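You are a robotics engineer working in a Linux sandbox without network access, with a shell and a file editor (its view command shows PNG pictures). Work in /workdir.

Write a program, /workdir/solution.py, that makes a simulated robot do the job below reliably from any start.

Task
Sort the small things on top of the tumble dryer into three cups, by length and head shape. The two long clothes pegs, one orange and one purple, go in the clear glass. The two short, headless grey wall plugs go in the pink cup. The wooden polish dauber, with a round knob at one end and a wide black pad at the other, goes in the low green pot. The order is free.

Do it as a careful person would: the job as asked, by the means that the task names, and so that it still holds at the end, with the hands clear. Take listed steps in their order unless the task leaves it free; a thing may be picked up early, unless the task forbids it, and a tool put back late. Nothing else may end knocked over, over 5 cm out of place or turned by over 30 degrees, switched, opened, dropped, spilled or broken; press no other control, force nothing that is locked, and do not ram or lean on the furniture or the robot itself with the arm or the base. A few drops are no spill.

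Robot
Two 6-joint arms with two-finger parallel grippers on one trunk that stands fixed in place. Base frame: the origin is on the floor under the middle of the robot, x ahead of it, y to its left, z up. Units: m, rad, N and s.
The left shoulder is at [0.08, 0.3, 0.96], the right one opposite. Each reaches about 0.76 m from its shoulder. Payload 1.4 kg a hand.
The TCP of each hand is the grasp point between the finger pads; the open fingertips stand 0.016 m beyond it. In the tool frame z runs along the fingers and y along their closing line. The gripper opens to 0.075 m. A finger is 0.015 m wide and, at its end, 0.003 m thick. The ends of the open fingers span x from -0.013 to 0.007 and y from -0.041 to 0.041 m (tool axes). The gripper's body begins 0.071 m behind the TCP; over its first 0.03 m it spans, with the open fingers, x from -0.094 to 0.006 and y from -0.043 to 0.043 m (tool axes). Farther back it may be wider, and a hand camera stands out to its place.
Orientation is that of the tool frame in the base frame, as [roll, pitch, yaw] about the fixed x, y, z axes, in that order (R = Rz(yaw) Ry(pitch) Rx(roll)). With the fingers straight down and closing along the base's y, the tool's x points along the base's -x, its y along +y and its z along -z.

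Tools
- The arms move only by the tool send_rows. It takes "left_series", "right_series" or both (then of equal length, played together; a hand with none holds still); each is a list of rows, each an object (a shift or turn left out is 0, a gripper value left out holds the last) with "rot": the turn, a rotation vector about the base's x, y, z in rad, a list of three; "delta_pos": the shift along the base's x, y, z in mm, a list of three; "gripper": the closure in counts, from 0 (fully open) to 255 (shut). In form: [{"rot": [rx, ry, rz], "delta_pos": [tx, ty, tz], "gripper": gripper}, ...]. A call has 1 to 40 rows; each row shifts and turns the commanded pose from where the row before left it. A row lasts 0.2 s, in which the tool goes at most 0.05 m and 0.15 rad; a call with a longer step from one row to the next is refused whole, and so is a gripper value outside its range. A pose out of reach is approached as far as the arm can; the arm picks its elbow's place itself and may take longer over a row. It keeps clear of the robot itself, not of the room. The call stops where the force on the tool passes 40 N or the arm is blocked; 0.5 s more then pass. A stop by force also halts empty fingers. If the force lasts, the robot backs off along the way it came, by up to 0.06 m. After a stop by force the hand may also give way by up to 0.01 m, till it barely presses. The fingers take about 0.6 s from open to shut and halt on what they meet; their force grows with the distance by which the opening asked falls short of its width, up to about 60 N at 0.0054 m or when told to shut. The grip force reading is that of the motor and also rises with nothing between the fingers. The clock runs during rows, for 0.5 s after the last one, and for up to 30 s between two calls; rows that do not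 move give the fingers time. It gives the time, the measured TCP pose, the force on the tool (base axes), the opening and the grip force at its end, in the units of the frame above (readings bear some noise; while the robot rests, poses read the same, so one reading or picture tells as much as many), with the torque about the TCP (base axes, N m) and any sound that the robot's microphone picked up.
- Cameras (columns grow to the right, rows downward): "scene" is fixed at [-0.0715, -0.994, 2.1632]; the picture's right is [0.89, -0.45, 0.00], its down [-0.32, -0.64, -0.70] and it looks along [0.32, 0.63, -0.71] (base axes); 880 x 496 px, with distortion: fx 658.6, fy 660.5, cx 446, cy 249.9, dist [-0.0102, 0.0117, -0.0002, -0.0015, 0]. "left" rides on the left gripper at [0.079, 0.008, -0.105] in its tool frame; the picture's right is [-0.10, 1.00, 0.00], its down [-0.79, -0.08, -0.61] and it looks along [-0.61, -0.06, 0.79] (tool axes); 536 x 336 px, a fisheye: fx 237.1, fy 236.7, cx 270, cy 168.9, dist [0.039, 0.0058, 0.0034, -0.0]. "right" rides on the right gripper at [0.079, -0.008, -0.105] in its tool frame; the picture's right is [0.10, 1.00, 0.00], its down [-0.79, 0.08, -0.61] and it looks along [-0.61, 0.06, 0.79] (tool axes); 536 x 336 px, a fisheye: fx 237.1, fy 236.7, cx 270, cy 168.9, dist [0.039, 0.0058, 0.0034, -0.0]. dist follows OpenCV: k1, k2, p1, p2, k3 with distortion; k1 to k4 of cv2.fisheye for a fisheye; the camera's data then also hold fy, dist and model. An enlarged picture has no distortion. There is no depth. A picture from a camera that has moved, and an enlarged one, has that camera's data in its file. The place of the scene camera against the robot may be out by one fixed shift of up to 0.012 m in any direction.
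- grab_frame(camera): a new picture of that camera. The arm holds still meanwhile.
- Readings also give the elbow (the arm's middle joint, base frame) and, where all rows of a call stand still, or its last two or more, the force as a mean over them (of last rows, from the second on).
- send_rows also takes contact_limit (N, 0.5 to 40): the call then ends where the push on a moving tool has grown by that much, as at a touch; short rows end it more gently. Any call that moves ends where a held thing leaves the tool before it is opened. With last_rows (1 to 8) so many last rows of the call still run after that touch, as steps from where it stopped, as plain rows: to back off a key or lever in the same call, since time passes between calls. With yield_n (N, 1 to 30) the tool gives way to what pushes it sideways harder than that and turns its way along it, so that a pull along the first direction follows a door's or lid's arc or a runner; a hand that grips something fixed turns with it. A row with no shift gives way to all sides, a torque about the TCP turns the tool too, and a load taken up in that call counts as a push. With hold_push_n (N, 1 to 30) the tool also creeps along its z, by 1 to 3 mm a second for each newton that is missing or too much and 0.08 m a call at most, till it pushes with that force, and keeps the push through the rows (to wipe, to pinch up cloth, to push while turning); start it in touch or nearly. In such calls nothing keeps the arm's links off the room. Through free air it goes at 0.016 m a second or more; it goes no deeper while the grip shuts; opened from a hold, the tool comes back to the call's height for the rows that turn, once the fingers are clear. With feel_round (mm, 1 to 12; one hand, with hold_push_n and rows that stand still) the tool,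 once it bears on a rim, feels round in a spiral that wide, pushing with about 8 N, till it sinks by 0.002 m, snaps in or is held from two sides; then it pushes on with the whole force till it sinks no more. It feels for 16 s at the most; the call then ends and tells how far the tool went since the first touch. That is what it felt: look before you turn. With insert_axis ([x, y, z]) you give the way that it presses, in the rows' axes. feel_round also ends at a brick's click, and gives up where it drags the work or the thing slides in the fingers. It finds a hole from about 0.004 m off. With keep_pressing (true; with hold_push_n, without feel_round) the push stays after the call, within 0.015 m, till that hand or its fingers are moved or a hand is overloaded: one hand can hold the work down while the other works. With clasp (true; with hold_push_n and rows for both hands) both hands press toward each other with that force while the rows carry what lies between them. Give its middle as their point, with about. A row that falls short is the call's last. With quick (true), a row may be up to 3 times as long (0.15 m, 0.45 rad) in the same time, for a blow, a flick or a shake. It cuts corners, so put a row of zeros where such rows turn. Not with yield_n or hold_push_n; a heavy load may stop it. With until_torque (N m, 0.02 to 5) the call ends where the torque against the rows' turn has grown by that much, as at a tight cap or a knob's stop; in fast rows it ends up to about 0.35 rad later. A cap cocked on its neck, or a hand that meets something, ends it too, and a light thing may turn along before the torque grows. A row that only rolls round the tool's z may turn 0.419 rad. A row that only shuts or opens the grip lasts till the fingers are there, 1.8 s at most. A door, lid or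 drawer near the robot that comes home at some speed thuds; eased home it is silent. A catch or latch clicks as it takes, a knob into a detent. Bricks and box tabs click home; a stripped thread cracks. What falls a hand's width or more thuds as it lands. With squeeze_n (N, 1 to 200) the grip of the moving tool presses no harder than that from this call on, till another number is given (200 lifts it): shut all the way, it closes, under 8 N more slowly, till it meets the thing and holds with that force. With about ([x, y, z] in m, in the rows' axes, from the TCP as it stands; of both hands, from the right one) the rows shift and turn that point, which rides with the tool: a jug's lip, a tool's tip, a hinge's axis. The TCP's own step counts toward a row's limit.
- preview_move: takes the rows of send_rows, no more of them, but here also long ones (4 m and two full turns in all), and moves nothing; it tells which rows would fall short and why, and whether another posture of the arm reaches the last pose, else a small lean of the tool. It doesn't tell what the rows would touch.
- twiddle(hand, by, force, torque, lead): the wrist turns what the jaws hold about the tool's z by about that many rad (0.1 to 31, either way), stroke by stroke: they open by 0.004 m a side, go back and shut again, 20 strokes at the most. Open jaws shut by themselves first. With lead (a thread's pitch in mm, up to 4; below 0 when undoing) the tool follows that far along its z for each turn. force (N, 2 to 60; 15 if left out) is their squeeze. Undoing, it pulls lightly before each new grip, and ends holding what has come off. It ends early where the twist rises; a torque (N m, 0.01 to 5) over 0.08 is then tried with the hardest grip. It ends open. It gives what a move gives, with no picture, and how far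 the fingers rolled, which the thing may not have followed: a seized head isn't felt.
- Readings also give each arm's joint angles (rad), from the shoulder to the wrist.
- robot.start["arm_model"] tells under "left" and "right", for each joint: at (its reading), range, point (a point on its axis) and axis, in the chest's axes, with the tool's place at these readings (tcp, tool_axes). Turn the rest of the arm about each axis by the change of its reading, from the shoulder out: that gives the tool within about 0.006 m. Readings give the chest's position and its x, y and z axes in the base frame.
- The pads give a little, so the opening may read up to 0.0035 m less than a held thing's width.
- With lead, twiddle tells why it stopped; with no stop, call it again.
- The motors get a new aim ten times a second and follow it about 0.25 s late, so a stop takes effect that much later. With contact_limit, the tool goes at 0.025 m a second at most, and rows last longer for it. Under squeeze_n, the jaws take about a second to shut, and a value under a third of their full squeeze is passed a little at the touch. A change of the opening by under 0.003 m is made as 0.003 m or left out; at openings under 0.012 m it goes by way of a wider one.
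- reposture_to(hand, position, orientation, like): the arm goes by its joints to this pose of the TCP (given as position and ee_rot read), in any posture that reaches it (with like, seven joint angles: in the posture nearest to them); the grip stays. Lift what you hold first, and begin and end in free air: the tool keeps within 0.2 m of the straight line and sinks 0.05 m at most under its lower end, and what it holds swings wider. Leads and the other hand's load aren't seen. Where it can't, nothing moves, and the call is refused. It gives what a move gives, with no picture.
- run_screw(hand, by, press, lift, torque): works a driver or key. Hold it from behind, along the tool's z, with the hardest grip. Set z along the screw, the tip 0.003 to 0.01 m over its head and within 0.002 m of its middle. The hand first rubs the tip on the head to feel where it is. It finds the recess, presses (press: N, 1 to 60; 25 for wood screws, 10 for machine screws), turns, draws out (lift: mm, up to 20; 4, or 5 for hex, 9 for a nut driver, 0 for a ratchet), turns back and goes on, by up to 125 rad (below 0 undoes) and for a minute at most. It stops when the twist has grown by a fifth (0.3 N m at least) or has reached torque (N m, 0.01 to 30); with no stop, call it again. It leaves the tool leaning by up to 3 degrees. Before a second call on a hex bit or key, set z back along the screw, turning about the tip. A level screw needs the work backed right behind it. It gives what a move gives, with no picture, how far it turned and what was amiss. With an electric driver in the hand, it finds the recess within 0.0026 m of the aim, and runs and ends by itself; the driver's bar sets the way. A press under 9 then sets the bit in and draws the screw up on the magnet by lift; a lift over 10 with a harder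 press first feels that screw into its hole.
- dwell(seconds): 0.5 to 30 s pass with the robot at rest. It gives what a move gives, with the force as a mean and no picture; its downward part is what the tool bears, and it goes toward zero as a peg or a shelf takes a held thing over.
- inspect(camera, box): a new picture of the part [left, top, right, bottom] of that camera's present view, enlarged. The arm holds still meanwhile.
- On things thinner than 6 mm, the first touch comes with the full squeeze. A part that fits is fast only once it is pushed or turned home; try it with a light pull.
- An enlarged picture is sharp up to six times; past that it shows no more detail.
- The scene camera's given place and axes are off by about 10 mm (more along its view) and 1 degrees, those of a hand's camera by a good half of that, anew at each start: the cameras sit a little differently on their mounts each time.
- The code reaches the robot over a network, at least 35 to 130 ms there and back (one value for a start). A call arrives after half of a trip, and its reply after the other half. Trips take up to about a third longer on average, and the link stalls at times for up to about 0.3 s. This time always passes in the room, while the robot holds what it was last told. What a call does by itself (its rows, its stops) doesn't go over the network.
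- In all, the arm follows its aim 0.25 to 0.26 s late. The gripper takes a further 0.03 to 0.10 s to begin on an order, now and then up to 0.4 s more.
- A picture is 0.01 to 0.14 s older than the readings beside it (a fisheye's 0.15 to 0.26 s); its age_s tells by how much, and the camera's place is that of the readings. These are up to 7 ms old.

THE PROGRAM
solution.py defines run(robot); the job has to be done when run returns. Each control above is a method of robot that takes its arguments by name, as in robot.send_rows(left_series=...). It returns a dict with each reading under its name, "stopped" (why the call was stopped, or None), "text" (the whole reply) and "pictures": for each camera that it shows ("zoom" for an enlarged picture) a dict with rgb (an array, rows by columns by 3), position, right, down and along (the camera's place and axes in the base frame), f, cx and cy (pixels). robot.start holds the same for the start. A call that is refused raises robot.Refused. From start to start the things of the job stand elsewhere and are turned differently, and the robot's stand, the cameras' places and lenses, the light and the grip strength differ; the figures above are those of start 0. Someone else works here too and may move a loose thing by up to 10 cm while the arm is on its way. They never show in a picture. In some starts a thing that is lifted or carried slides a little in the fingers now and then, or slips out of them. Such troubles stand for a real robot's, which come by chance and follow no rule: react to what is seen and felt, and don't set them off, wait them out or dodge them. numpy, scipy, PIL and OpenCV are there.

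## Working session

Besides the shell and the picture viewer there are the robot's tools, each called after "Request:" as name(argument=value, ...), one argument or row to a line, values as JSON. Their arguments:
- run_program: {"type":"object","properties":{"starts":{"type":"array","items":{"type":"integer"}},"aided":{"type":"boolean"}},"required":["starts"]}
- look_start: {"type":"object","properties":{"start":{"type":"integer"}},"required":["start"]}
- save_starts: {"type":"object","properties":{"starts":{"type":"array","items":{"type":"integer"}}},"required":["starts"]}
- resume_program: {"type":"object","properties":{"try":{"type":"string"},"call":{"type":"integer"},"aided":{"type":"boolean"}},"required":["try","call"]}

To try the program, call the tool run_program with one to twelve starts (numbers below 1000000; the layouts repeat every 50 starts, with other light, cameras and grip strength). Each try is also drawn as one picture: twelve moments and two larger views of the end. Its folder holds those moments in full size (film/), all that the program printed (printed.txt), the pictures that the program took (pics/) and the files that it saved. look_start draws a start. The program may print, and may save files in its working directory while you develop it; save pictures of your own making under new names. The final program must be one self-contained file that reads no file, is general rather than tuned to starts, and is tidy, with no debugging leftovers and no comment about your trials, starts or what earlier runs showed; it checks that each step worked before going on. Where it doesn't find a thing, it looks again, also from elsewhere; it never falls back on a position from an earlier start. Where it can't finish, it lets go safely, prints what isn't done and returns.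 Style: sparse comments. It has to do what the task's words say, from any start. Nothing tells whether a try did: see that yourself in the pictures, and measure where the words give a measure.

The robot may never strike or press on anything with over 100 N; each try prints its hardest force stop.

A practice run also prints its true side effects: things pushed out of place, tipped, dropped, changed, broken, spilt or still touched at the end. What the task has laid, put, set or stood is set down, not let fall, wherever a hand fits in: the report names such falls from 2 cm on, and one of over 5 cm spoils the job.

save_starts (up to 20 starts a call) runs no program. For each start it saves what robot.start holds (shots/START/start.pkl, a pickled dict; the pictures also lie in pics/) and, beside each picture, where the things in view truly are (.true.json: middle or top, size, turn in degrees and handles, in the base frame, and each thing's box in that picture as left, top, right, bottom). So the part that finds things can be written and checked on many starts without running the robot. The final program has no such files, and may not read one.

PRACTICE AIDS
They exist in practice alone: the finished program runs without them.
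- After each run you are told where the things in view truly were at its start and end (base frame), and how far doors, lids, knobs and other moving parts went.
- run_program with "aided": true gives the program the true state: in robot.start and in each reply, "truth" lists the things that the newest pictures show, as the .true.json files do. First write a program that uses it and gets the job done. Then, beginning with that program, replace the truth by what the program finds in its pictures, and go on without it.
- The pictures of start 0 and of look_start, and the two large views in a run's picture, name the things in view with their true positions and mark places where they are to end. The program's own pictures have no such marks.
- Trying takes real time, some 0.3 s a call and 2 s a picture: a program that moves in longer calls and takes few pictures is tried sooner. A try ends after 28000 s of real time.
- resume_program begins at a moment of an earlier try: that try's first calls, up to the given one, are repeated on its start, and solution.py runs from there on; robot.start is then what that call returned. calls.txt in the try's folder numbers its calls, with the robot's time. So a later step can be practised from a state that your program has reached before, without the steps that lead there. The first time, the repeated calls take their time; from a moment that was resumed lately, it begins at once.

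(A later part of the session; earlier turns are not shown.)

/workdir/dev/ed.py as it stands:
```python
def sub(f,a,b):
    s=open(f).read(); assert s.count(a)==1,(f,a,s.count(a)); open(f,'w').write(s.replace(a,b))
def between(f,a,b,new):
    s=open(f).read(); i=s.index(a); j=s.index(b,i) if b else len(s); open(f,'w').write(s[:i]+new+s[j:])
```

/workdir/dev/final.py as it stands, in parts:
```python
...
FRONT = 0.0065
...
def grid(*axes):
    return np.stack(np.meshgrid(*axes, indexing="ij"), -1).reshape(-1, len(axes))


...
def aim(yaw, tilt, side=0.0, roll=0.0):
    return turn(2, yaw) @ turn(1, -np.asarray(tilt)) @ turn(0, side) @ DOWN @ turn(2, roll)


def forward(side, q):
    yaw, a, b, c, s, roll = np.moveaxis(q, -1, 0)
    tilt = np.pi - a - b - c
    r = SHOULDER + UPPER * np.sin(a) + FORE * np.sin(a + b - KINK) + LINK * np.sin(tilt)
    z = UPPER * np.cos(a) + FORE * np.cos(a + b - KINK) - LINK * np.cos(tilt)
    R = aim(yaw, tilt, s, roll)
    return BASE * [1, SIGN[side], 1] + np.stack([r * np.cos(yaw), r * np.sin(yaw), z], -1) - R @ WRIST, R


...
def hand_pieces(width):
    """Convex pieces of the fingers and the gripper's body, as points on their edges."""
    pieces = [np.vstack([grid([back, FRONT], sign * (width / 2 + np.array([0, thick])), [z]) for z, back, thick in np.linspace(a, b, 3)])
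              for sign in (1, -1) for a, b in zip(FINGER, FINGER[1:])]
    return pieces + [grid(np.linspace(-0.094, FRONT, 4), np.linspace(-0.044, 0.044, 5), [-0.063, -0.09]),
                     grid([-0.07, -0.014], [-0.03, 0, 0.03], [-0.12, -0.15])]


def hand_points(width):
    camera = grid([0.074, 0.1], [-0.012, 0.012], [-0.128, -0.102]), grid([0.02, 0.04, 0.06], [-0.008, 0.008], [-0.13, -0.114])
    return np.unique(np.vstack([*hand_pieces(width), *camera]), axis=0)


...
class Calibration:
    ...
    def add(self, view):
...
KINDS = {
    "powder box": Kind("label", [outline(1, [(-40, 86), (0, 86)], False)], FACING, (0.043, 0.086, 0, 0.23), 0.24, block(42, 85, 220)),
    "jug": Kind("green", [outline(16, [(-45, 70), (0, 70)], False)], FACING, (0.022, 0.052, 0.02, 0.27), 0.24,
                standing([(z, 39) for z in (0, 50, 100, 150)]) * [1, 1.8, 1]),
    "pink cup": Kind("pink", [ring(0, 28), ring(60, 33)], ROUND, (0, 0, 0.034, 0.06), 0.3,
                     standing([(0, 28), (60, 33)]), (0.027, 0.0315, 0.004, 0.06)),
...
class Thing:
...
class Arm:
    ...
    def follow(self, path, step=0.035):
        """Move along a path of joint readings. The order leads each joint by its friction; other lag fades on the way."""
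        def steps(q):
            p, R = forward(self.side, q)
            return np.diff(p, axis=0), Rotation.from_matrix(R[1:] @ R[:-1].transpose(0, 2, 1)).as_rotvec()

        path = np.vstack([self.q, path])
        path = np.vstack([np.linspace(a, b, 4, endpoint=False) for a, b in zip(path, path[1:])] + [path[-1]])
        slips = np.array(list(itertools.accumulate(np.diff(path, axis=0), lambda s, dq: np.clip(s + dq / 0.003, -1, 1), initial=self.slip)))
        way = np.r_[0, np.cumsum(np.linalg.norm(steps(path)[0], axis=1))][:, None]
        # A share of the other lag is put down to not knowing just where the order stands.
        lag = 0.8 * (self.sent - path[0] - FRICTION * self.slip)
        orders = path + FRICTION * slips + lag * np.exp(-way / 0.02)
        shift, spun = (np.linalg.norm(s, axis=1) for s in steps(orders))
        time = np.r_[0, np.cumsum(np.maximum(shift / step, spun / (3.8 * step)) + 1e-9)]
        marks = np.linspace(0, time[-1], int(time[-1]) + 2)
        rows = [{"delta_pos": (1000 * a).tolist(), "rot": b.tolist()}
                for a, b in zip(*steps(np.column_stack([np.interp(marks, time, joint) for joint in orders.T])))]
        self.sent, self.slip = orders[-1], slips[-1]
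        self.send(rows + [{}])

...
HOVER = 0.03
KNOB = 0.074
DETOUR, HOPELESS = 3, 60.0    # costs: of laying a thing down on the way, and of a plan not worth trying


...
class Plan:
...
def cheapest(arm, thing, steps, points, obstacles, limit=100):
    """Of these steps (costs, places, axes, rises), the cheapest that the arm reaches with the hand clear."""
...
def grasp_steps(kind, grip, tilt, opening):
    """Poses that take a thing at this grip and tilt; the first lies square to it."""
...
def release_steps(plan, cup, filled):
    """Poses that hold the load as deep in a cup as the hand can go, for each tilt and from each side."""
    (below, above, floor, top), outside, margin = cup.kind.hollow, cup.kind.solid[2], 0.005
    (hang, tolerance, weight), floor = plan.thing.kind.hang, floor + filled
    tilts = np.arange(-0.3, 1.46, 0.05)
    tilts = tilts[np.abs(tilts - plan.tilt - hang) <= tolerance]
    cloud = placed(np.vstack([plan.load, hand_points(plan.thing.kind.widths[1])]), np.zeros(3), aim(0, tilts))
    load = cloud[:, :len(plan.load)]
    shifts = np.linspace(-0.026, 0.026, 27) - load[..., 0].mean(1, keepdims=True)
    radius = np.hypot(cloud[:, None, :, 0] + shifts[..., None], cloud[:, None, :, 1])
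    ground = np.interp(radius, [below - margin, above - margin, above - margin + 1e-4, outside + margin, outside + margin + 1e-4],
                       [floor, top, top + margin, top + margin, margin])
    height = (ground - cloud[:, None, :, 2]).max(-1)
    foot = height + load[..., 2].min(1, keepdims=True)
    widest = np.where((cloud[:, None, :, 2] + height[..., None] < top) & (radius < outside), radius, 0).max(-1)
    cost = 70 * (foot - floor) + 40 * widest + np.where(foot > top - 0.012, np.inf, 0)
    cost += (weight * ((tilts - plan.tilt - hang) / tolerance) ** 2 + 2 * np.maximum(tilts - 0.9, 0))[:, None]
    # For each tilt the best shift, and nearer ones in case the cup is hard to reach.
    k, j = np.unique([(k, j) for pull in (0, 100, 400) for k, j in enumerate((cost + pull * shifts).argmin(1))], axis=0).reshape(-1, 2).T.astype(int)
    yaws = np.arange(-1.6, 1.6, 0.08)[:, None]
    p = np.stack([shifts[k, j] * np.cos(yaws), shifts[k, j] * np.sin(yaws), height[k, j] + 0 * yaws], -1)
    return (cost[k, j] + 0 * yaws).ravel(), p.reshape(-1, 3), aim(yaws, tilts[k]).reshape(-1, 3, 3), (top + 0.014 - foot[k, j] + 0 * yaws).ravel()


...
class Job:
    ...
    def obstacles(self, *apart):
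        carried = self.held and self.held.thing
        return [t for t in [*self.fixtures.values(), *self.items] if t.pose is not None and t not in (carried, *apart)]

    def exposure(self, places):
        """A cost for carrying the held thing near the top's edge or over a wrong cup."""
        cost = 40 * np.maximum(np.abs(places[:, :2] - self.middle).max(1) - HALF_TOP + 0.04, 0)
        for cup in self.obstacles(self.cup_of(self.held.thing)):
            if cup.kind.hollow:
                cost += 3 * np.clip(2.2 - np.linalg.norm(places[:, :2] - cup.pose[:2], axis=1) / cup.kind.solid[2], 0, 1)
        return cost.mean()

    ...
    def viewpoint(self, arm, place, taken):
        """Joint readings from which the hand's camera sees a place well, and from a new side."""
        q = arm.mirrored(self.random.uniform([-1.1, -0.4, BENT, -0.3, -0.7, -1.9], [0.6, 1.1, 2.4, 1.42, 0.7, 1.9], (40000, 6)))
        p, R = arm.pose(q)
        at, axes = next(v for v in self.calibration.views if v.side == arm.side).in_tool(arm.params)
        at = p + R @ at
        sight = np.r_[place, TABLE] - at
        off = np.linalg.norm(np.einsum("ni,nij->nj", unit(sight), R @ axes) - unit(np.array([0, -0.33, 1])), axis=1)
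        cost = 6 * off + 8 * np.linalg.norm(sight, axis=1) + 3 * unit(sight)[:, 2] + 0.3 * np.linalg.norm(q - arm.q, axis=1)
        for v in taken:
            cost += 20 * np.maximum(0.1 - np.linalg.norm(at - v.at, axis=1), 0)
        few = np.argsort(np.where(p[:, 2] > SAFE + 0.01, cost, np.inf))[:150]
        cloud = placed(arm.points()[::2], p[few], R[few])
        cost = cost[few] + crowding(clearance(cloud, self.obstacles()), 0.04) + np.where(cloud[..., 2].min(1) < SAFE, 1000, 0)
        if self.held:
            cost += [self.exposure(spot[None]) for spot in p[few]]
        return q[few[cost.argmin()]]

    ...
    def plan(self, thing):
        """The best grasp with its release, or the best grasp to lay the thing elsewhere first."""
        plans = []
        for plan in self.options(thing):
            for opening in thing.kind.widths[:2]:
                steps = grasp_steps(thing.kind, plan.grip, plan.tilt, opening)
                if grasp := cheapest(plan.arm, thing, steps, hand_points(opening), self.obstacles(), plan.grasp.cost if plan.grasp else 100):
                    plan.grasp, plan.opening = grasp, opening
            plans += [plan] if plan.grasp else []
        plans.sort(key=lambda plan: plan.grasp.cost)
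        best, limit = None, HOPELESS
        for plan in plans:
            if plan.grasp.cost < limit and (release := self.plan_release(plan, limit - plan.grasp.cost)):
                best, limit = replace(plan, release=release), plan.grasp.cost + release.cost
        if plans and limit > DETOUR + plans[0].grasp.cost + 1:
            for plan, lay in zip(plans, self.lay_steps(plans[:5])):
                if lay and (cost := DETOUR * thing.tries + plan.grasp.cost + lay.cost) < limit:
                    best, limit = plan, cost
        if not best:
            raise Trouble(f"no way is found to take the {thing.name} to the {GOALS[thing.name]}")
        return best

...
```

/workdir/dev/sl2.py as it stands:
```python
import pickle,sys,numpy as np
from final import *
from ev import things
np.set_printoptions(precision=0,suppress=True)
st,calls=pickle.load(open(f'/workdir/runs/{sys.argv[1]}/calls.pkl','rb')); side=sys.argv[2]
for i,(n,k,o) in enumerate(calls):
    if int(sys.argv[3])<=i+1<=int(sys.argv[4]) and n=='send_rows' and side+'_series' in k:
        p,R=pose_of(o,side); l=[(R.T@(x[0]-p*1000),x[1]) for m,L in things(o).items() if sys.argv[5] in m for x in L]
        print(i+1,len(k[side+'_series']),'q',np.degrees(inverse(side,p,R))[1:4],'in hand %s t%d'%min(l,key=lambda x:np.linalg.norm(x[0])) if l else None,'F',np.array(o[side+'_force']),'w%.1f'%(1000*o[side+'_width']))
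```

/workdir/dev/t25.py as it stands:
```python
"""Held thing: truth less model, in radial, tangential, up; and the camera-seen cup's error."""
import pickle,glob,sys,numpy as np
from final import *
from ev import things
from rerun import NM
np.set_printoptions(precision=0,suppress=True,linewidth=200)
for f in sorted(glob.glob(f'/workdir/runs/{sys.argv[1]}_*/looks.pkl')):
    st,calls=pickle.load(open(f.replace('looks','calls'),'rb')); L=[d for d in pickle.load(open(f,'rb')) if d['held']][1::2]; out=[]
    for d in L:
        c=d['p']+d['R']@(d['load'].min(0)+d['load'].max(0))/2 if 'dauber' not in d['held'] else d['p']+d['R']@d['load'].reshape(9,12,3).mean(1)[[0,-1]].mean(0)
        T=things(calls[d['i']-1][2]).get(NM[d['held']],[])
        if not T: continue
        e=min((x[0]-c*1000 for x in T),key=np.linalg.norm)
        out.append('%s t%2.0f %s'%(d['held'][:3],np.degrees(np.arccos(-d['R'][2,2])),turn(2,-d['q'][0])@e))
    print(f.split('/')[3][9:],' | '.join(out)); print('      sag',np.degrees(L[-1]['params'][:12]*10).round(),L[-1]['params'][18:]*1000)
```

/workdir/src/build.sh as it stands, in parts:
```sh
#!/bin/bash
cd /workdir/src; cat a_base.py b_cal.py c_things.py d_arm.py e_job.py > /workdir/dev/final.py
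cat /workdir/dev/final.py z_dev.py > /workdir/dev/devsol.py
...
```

```bash
cd /workdir/dev; export OMP_NUM_THREADS=1 OPENBLAS_NUM_THREADS=1; python sl2.py 013_start37 right 70 92 purple; grep -A22 'PLAN.*purple' ../runs/013_start37/log.txt | cut -c1-170 | head -16; (python rerun3.py v013 013_start{18,24,26,28,32} & python rerun3.py v013 013_start{33,37,39,59,64}; wait) >/dev/null; python t25.py 013 | grep -v sag
```

```text
PLAN @64 purple peg left tilt -9 0.018 open 0.044 cost 1.3 rel 2.5 tilt 60 z 88 foot 30
   grip @67 0.044 0.0437 0.1
   see @68 purple peg score 0.62 share 0.99 shift [0.  3.5] elbow 0.78
   see @70 purple peg score 0.59 share 0.99 shift [-1.7  3.5] elbow 0.97
   line @71 [440.7 -53.3 882.9] err [-0.2  0.5 -1.7] [ 0.1 -0.   0.1] F [4.2, -6.1, 0.5] w 0.0437
   line @72 [440.7 -53.3 862.9] err [ 0.4 -0.4  5.7] [-0.3 -0.2  0.1] F [-2.0, 2.3, 3.8] w 0.0437
   grip @73 0 0.0115 19.4
   line @74 [440.7 -53.3 896.9] err [-0.7 -0.4 -1.6] [ 0.1 -0.   0.1] F [-0.9, 0.7, -1.9] w 0.0115
   see @77 glass score 0.52 share 0.61 shift [1.7 0. ] elbow 0.86
   see @79 glass score 0.70 share 0.83 shift [ 5.2 -1.8] elbow 0.94
   line @81 [ 505.2 -188.3 1014.1] err [ 0.6 -0.3 -2.5] [ 0.1  0.1 -0.1] F [0.4, -0.6, 1.2] w 0.0115
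   line @82 [ 505.2 -188.3  950. ] err [ 1.1 -4.6  6.3] [-1.3 -0.9 -0.3] F [0.6, -2.2, 2.5] w 0.0115
   line @84 [ 505.2 -188.3  938. ] err [ 2.3 -5.8 14.4] [-2.1 -1.4 -0.4] F [-0.9, 0.0, 3.3] w 0.0115
   grip @85 0.027 0.0275 0.0
   line @86 [ 504.3 -185.7 1013.2] err [ 1.2  2.6 -4.4] [0.8 0.2 0.2] F [-6.6, 6.8, -2.9] w 0.0275
PLAN @86 plug left tilt -9 -0.006 open 0.034 cost 0.4 rel 1.6 tilt 26 z 41 foot 13
18 dau t66 [-5.  2.  2.] | plu t49 [-1. -2. -1.] | ora t39 [-2. -3. -0.] | pur t39 [-2. -5. -0.] | plu t51 [-2. -0. -1.]
24 dau t48 [-2.  3. -1.] | ora t39 [-2. -7.  1.] | pur t39 [ 0. -7.  3.] | plu t37 [-1. -1. -2.] | plu t37 [-1. -2.  1.]
26 dau t47 [-2. -0. -0.] | pur t74 [-6. -3. -1.] | plu t25 [-2. -3. -5.] | plu t25 [ 1. -2. -4.] | ora t56 [-2. -3.  1.]
28 dau t65 [-2.  0.  2.] | ora t40 [-3. -3. -2.] | plu t37 [ 2. -1.  0.] | plu t28 [-1. -1. -0.] | pur t34 [-0. -5. -0.]
32 dau t48 [-1. -0.  4.] | pur t45 [-3. -3. -0.] | plu t31 [-0. -3.  1.] | plu t37 [-2.  0. -2.] | ora t46 [-2. -5.  1.]
33 dau t53 [-0.  1.  1.] | pur t68 [-5. -6. -1.] | plu t51 [-3. -2. -0.] | plu t52 [-4. -2.  3.] | ora t77 [-5. -5. -2.]
37 dau t60 [1. 3. 2.] | ora t31 [-0. -5. -1.] | pur t60 [-2. -6. -2.] | plu t25 [-3. -1. -0.] | plu t37 [-6. -1. -1.]
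39 dau t51 [-0. -2.  2.] | ora t45 [-2. -3.  1.] | pur t74 [-4. -4. -2.] | plu t34 [-1.  0.  1.] | plu t34 [-4.  1. -0.]
59 dau t25 [-1. -2.  5.] | pur t52 [-1. -3.  3.] | plu t23 [ 1. -1. -0.] | plu t34 [-1. -2. -1.] | ora t74 [-2. -3. -1.]
64 dau t54 [-2.  1.  0.] | ora t62 [-3. -1.  3.] | plu t31 [-0. -3. -0.] | plu t30 [-5. -3. -5.] | pur t62 [-3. -5.  2.]
```

```bash
cd /workdir; sed -n 120,200p src/b_cal.py; awk 'length>140' dev/final.py | wc -l; wc dev/final.py; python -m pyflakes dev/final.py 2>&1 | head
```

```text
class Calibration:
    """Finds the arms' joint errors and camera mounts from what their pictures have in common."""

    def __init__(self):
        self.params = {side: np.zeros(len(ARM_SPREAD)) for side in SIGN}
        self.views, self.pairs, self.tips = [], [], {}
        self.sift = cv2.SIFT_create(contrastThreshold=0.012, enable_precise_upscale=True)

    def add(self, view):
        mask = cv2.erode(view.free, np.ones((13, 13)))
        keys, marks = self.sift.detectAndCompute(cv2.cvtColor(view.rgb, cv2.COLOR_RGB2GRAY), mask)
        view.keys = view.rays(np.array([k.pt for k in keys]).reshape(-1, 2))
        view.marks = np.sqrt(marks / marks.sum(1, keepdims=True)) if len(keys) > 20 else None
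        for k, other in enumerate(self.views):
            if view.marks is not None and other.marks is not None and np.linalg.norm(view.at - other.at) > 0.02:
                like = view.marks @ other.marks.T
                best, top = like.argmax(1), np.partition(like, -2, axis=1)[:, -2:]
                good = np.nonzero((1 - top[:, 1] < 0.6 * (1 - top[:, 0])) & (like.argmax(0)[best] == np.arange(len(best))))[0]
                good = good[::len(good) // 60 + 1]
                self.link(len(self.views), k, 0, 0, view.keys[good], other.keys[best[good]])
        self.views.append(view)

    def link(self, i, j, kind, level, a, b):
        self.pairs.append(np.c_[np.tile([i, j, kind, level], (len(a), 1)), a, b])

    def add_sightings(self, seen):
        """One point of known height, as each of several views places it."""
        rays = [(self.views.index(v), unit((p - v.at) @ v.axes)[None], p[2]) for v, p in seen]
        for (i, a, level), (j, b, _) in itertools.combinations(rays, 2):
            for kind in (1, 2):
                self.link(i, j, kind, level, a, b)

    def add_tip(self, views):
        """The shut fingers are what stays dark in all pictures of one hand."""
        grey = np.sort([v.rgb.mean(2) for v in views], 0)[-2]
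        left, top = views[0].project_tool(TIP, self.params[views[0].side]).astype(int) - 30
        patch = grey[top:top + 60, left:left + 60]
        parts = cv2.connectedComponents((patch < (np.median(patch[:10]) + patch[-1].min()) / 2).astype(np.uint8))[1]
        v, u = np.nonzero(parts == parts[-1, patch[-1].argmin()])
        if 0 < v.min() < 50:
            self.tips[views[0].side] = views[0], np.array([left + u[v < v.min() + 4].mean(), top + v.min()])

    def solve(self, gates):
        pairs, n, m = np.vstack(self.pairs), len(self.views), len(ARM_SPREAD)
        (i, j, kind), level = pairs[:, :3].astype(int).T, pairs[:, 3:4]
        own = {side: slice(m * k, m * k + m) for k, side in enumerate(SIGN)}
        spread = np.r_[ARM_SPREAD, ARM_SPREAD, np.tile(VIEW_SPREAD, n)]
        x = np.concatenate([self.params[side] for side in SIGN] + [v.own for v in self.views])
        for gate in gates:
            chain = np.zeros((n, 6, len(x)))
            for k, v in enumerate(self.views):
                at, axes = v.camera(self.params[v.side] + 1e-5 * np.eye(m))
                w = axes @ v.axes.T
                chain[k, :, own[v.side]] = np.c_[at - v.at, w[:, 2, 1], w[:, 0, 2], w[:, 1, 0]].T * 1e5
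                chain[k, :, 2 * m + 6 * k:2 * m + 6 * k + 6] = np.eye(6)
            chain = chain.reshape(6 * n, -1)
            at, axes = np.array([v.at for v in self.views]), np.array([v.axes for v in self.views])
            sight = [at[i], np.einsum("nij,nj->ni", axes[i], pairs[:, 4:7]), at[j], np.einsum("nij,nj->ni", axes[j], pairs[:, 7:])]
            miss = miss_of(*sight, kind, level)
            slope = [miss_of(*sight[:k], s + (np.cross(e, s) if k % 2 else e), *sight[k + 1:], kind, level) - miss
                     for k, s in enumerate(sight) for e in 1e-6 * np.eye(3)]
            scale = np.where(kind, max(gate, 0.006), gate)
            weight = 1 / (1 + (miss / scale) ** 2) / (1.5 * scale)
            columns = np.c_[6 * i[:, None] + np.arange(6), 6 * j[:, None] + np.arange(6)]
            J = sparse.csr_matrix(((1e6 * weight * slope).T.ravel(), columns.ravel(), 12 * np.arange(len(miss) + 1)), (len(miss), 6 * n))
            normal = chain.T @ (J.T @ J) @ chain + np.diag(spread ** -2.0)
            pull = chain.T @ (J.T @ (miss * weight)) + x / spread ** 2
            for side, (v, uv) in self.tips.items():
                here = v.project_tool(TIP, self.params[side])
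                J = (v.project_tool(TIP, self.params[side] + 1e-5 * np.eye(m)) - here) * 1e5
                normal[own[side], own[side]] += J @ J.T
                pull[own[side]] += J @ (here - uv)
            x = x - np.linalg.solve(normal, pull)
            self.params = dict(zip(SIGN, x[:2 * m].reshape(2, m)))
            for v, slack in zip(self.views, x[2 * m:].reshape(n, 6)):
                v.own = slack
                v.place(self.params[v.side])
3
 1085  7105 55417 dev/final.py
python3.13: No module named pyflakes
```

```bash
cd /workdir/runs; grep -h '^PLAN' 01[23]_*/log.txt | grep foot | awk '{n=$3; if(n=="orange"||n=="purple")n="peg"; print n,$NF}' | sort -k1,1 -k2,2nr | awk '{a[$1]=a[$1]" "$2} END{for(k in a) print k, substr(a[k],1,90)}'; cd ../dev; export OMP_NUM_THREADS=1 OPENBLAS_NUM_THREADS=1; python - <<'E'
import ast,re
s=open('final.py').read(); t=ast.parse(s)
names=set()
for n in ast.walk(t):
    if isinstance(n,(ast.FunctionDef,ast.ClassDef)): names.add(n.name)
    if isinstance(n,ast.Name) and isinstance(n.ctx,ast.Store): names.add(n.id)
    if isinstance(n,ast.arg): names.add(n.arg)
    if isinstance(n,ast.Attribute) and isinstance(n.ctx,ast.Store): names.add(n.attr)
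print([n for n in names if len(re.findall(r'\b%s\b'%n,s))<2])
for f in ast.walk(t):
    if isinstance(f,ast.FunctionDef):
        st={n.id for n in ast.walk(f) if isinstance(n,ast.Name) and isinstance(n.ctx,ast.Store)}|{a.arg for a in f.args.args}; ld={n.id for n in ast.walk(f) if isinstance(n,ast.Name) and isinstance(n.ctx,ast.Load)}
        if st-ld-{'_','self'}: print(f.name,st-ld-{'_','self'})
E
awk 'length>130 {print FNR": "length}' final.py | tr '\n' ' '
```

```text
dauber  18 17 4 4 4 4 4 4 4 4 4 4 4 4 4 4 4 4 4 4 4 4
peg  58 58 52 52 52 52 52 47 47 47 47 47 47 47 47 47 42 42 42 42 42 42 42 42 37 37 37 34 34 34
plug  47 47 46 46 42 39 39 35 34 33 27 26 26 26 26 26 26 25 25 22 22 22 21 21 21 20 20 20 20 20
['run']
joint_error {'roll'}
104: 137 290: 131 297: 137 376: 134 387: 131 641: 140 788: 149 791: 146 969: 141 
```

```bash
cd /workdir/src; export OMP_NUM_THREADS=1 OPENBLAS_NUM_THREADS=1; cat > ../dev/e4.py <<'E'
from ed import *
sub('e_job.py','''        if self.held:
            cost += [self.exposure(spot[None]) for spot in p[few]]
''','')
sub('b_cal.py','''    yaw, a, b, c, s, roll = np.moveaxis(q, -1, 0)
    tilt = np.pi - a - b - c
    hand''','''    yaw, a, b, c, s, _ = np.moveaxis(q, -1, 0)
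    tilt = np.pi - a - b - c
    hand''')
sub('a_base.py','''    pieces = [np.vstack([grid([back, FRONT], sign * (width / 2 + np.array([0, thick])), [z]) for z, back, thick in np.linspace(a, b, 3)])
              for sign''','''    pieces = [np.vstack([grid([back, FRONT], sign * (width / 2 + np.array([0, thick])), [z])
                         for z, back, thick in np.linspace(a, b, 3)])
              for sign''')
sub('d_arm.py','''        slips = np.array(list(itertools.accumulate(np.diff(path, axis=0), lambda s, dq: np.clip(s + dq / 0.003, -1, 1), initial=self.slip)))
''','''        slips = np.array(list(itertools.accumulate(np.diff(path, axis=0), lambda s, dq: np.clip(s + dq / 0.003, -1, 1),
                                                   initial=self.slip)))
''')
between('d_arm.py','''    k, j = np.unique([(k, j)''',None,'''    picks = sorted({(k, j) for pull in (0, 100, 400) for k, j in enumerate((cost + pull * shifts).argmin(1))})
    k, j = np.array(picks * len(SIDES), int).reshape(-1, 2).T
    yaws = SIDES.repeat(len(picks))
    p = np.c_[shifts[k, j] * np.cos(yaws), shifts[k, j] * np.sin(yaws), height[k, j]]
    return cost[k, j], p, aim(yaws, tilts[k]), top + 0.014 - foot[k, j]
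''')
sub('d_arm.py','''KNOB = 0.074
''','''KNOB = 0.074
SIDES = np.arange(-1.6, 1.6, 0.08)
''')
sub('e_job.py','''                if grasp := cheapest(plan.arm, thing, steps, hand_points(opening), self.obstacles(), plan.grasp.cost if plan.grasp else 100):
''','''                limit = plan.grasp.cost if plan.grasp else 100
                if grasp := cheapest(plan.arm, thing, steps, hand_points(opening), self.obstacles(), limit):
''')
E
cp ../dev/final.py ../dev/prev.py; PYTHONPATH=/workdir/dev python ../dev/e4.py; ./build.sh; cd ../dev; python - <<'E'
import prev,final,numpy as np
for M in (prev,final):
    out=[]
    for name,cup,tilt in (('orange peg','glass',.2),('plug','pink cup',0.),('dauber','green pot',.8),('fallen dauber','green pot',.85),('fallen dauber','green pot',-.3)):
        k=M.KINDS[name]; _,p,R,_=M.grasp_steps(k,k.grips[0],tilt,k.widths[0]); pl=M.Plan(M.Thing(name,k),None,k.grips[0],tilt,(k.shape.reshape(-1,3)-p[0])@R[0])
        r=M.release_steps(pl,M.Thing(cup,M.KINDS[cup]),0); out.append([(a.shape,float(np.nan_to_num(a,posinf=7).ravel()@np.arange(a.size))) for a in r])
    print(hash(str(out)),out[3])
E
```

```text
-3010287851296470896 [((0,), 0.0), ((0, 3), 0.0), ((0, 3, 3), 0.0), ((0,), 0.0)]
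-3010287851296470896 [((0,), 0.0), ((0, 3), 0.0), ((0, 3, 3), 0.0), ((0,), 0.0)]
```

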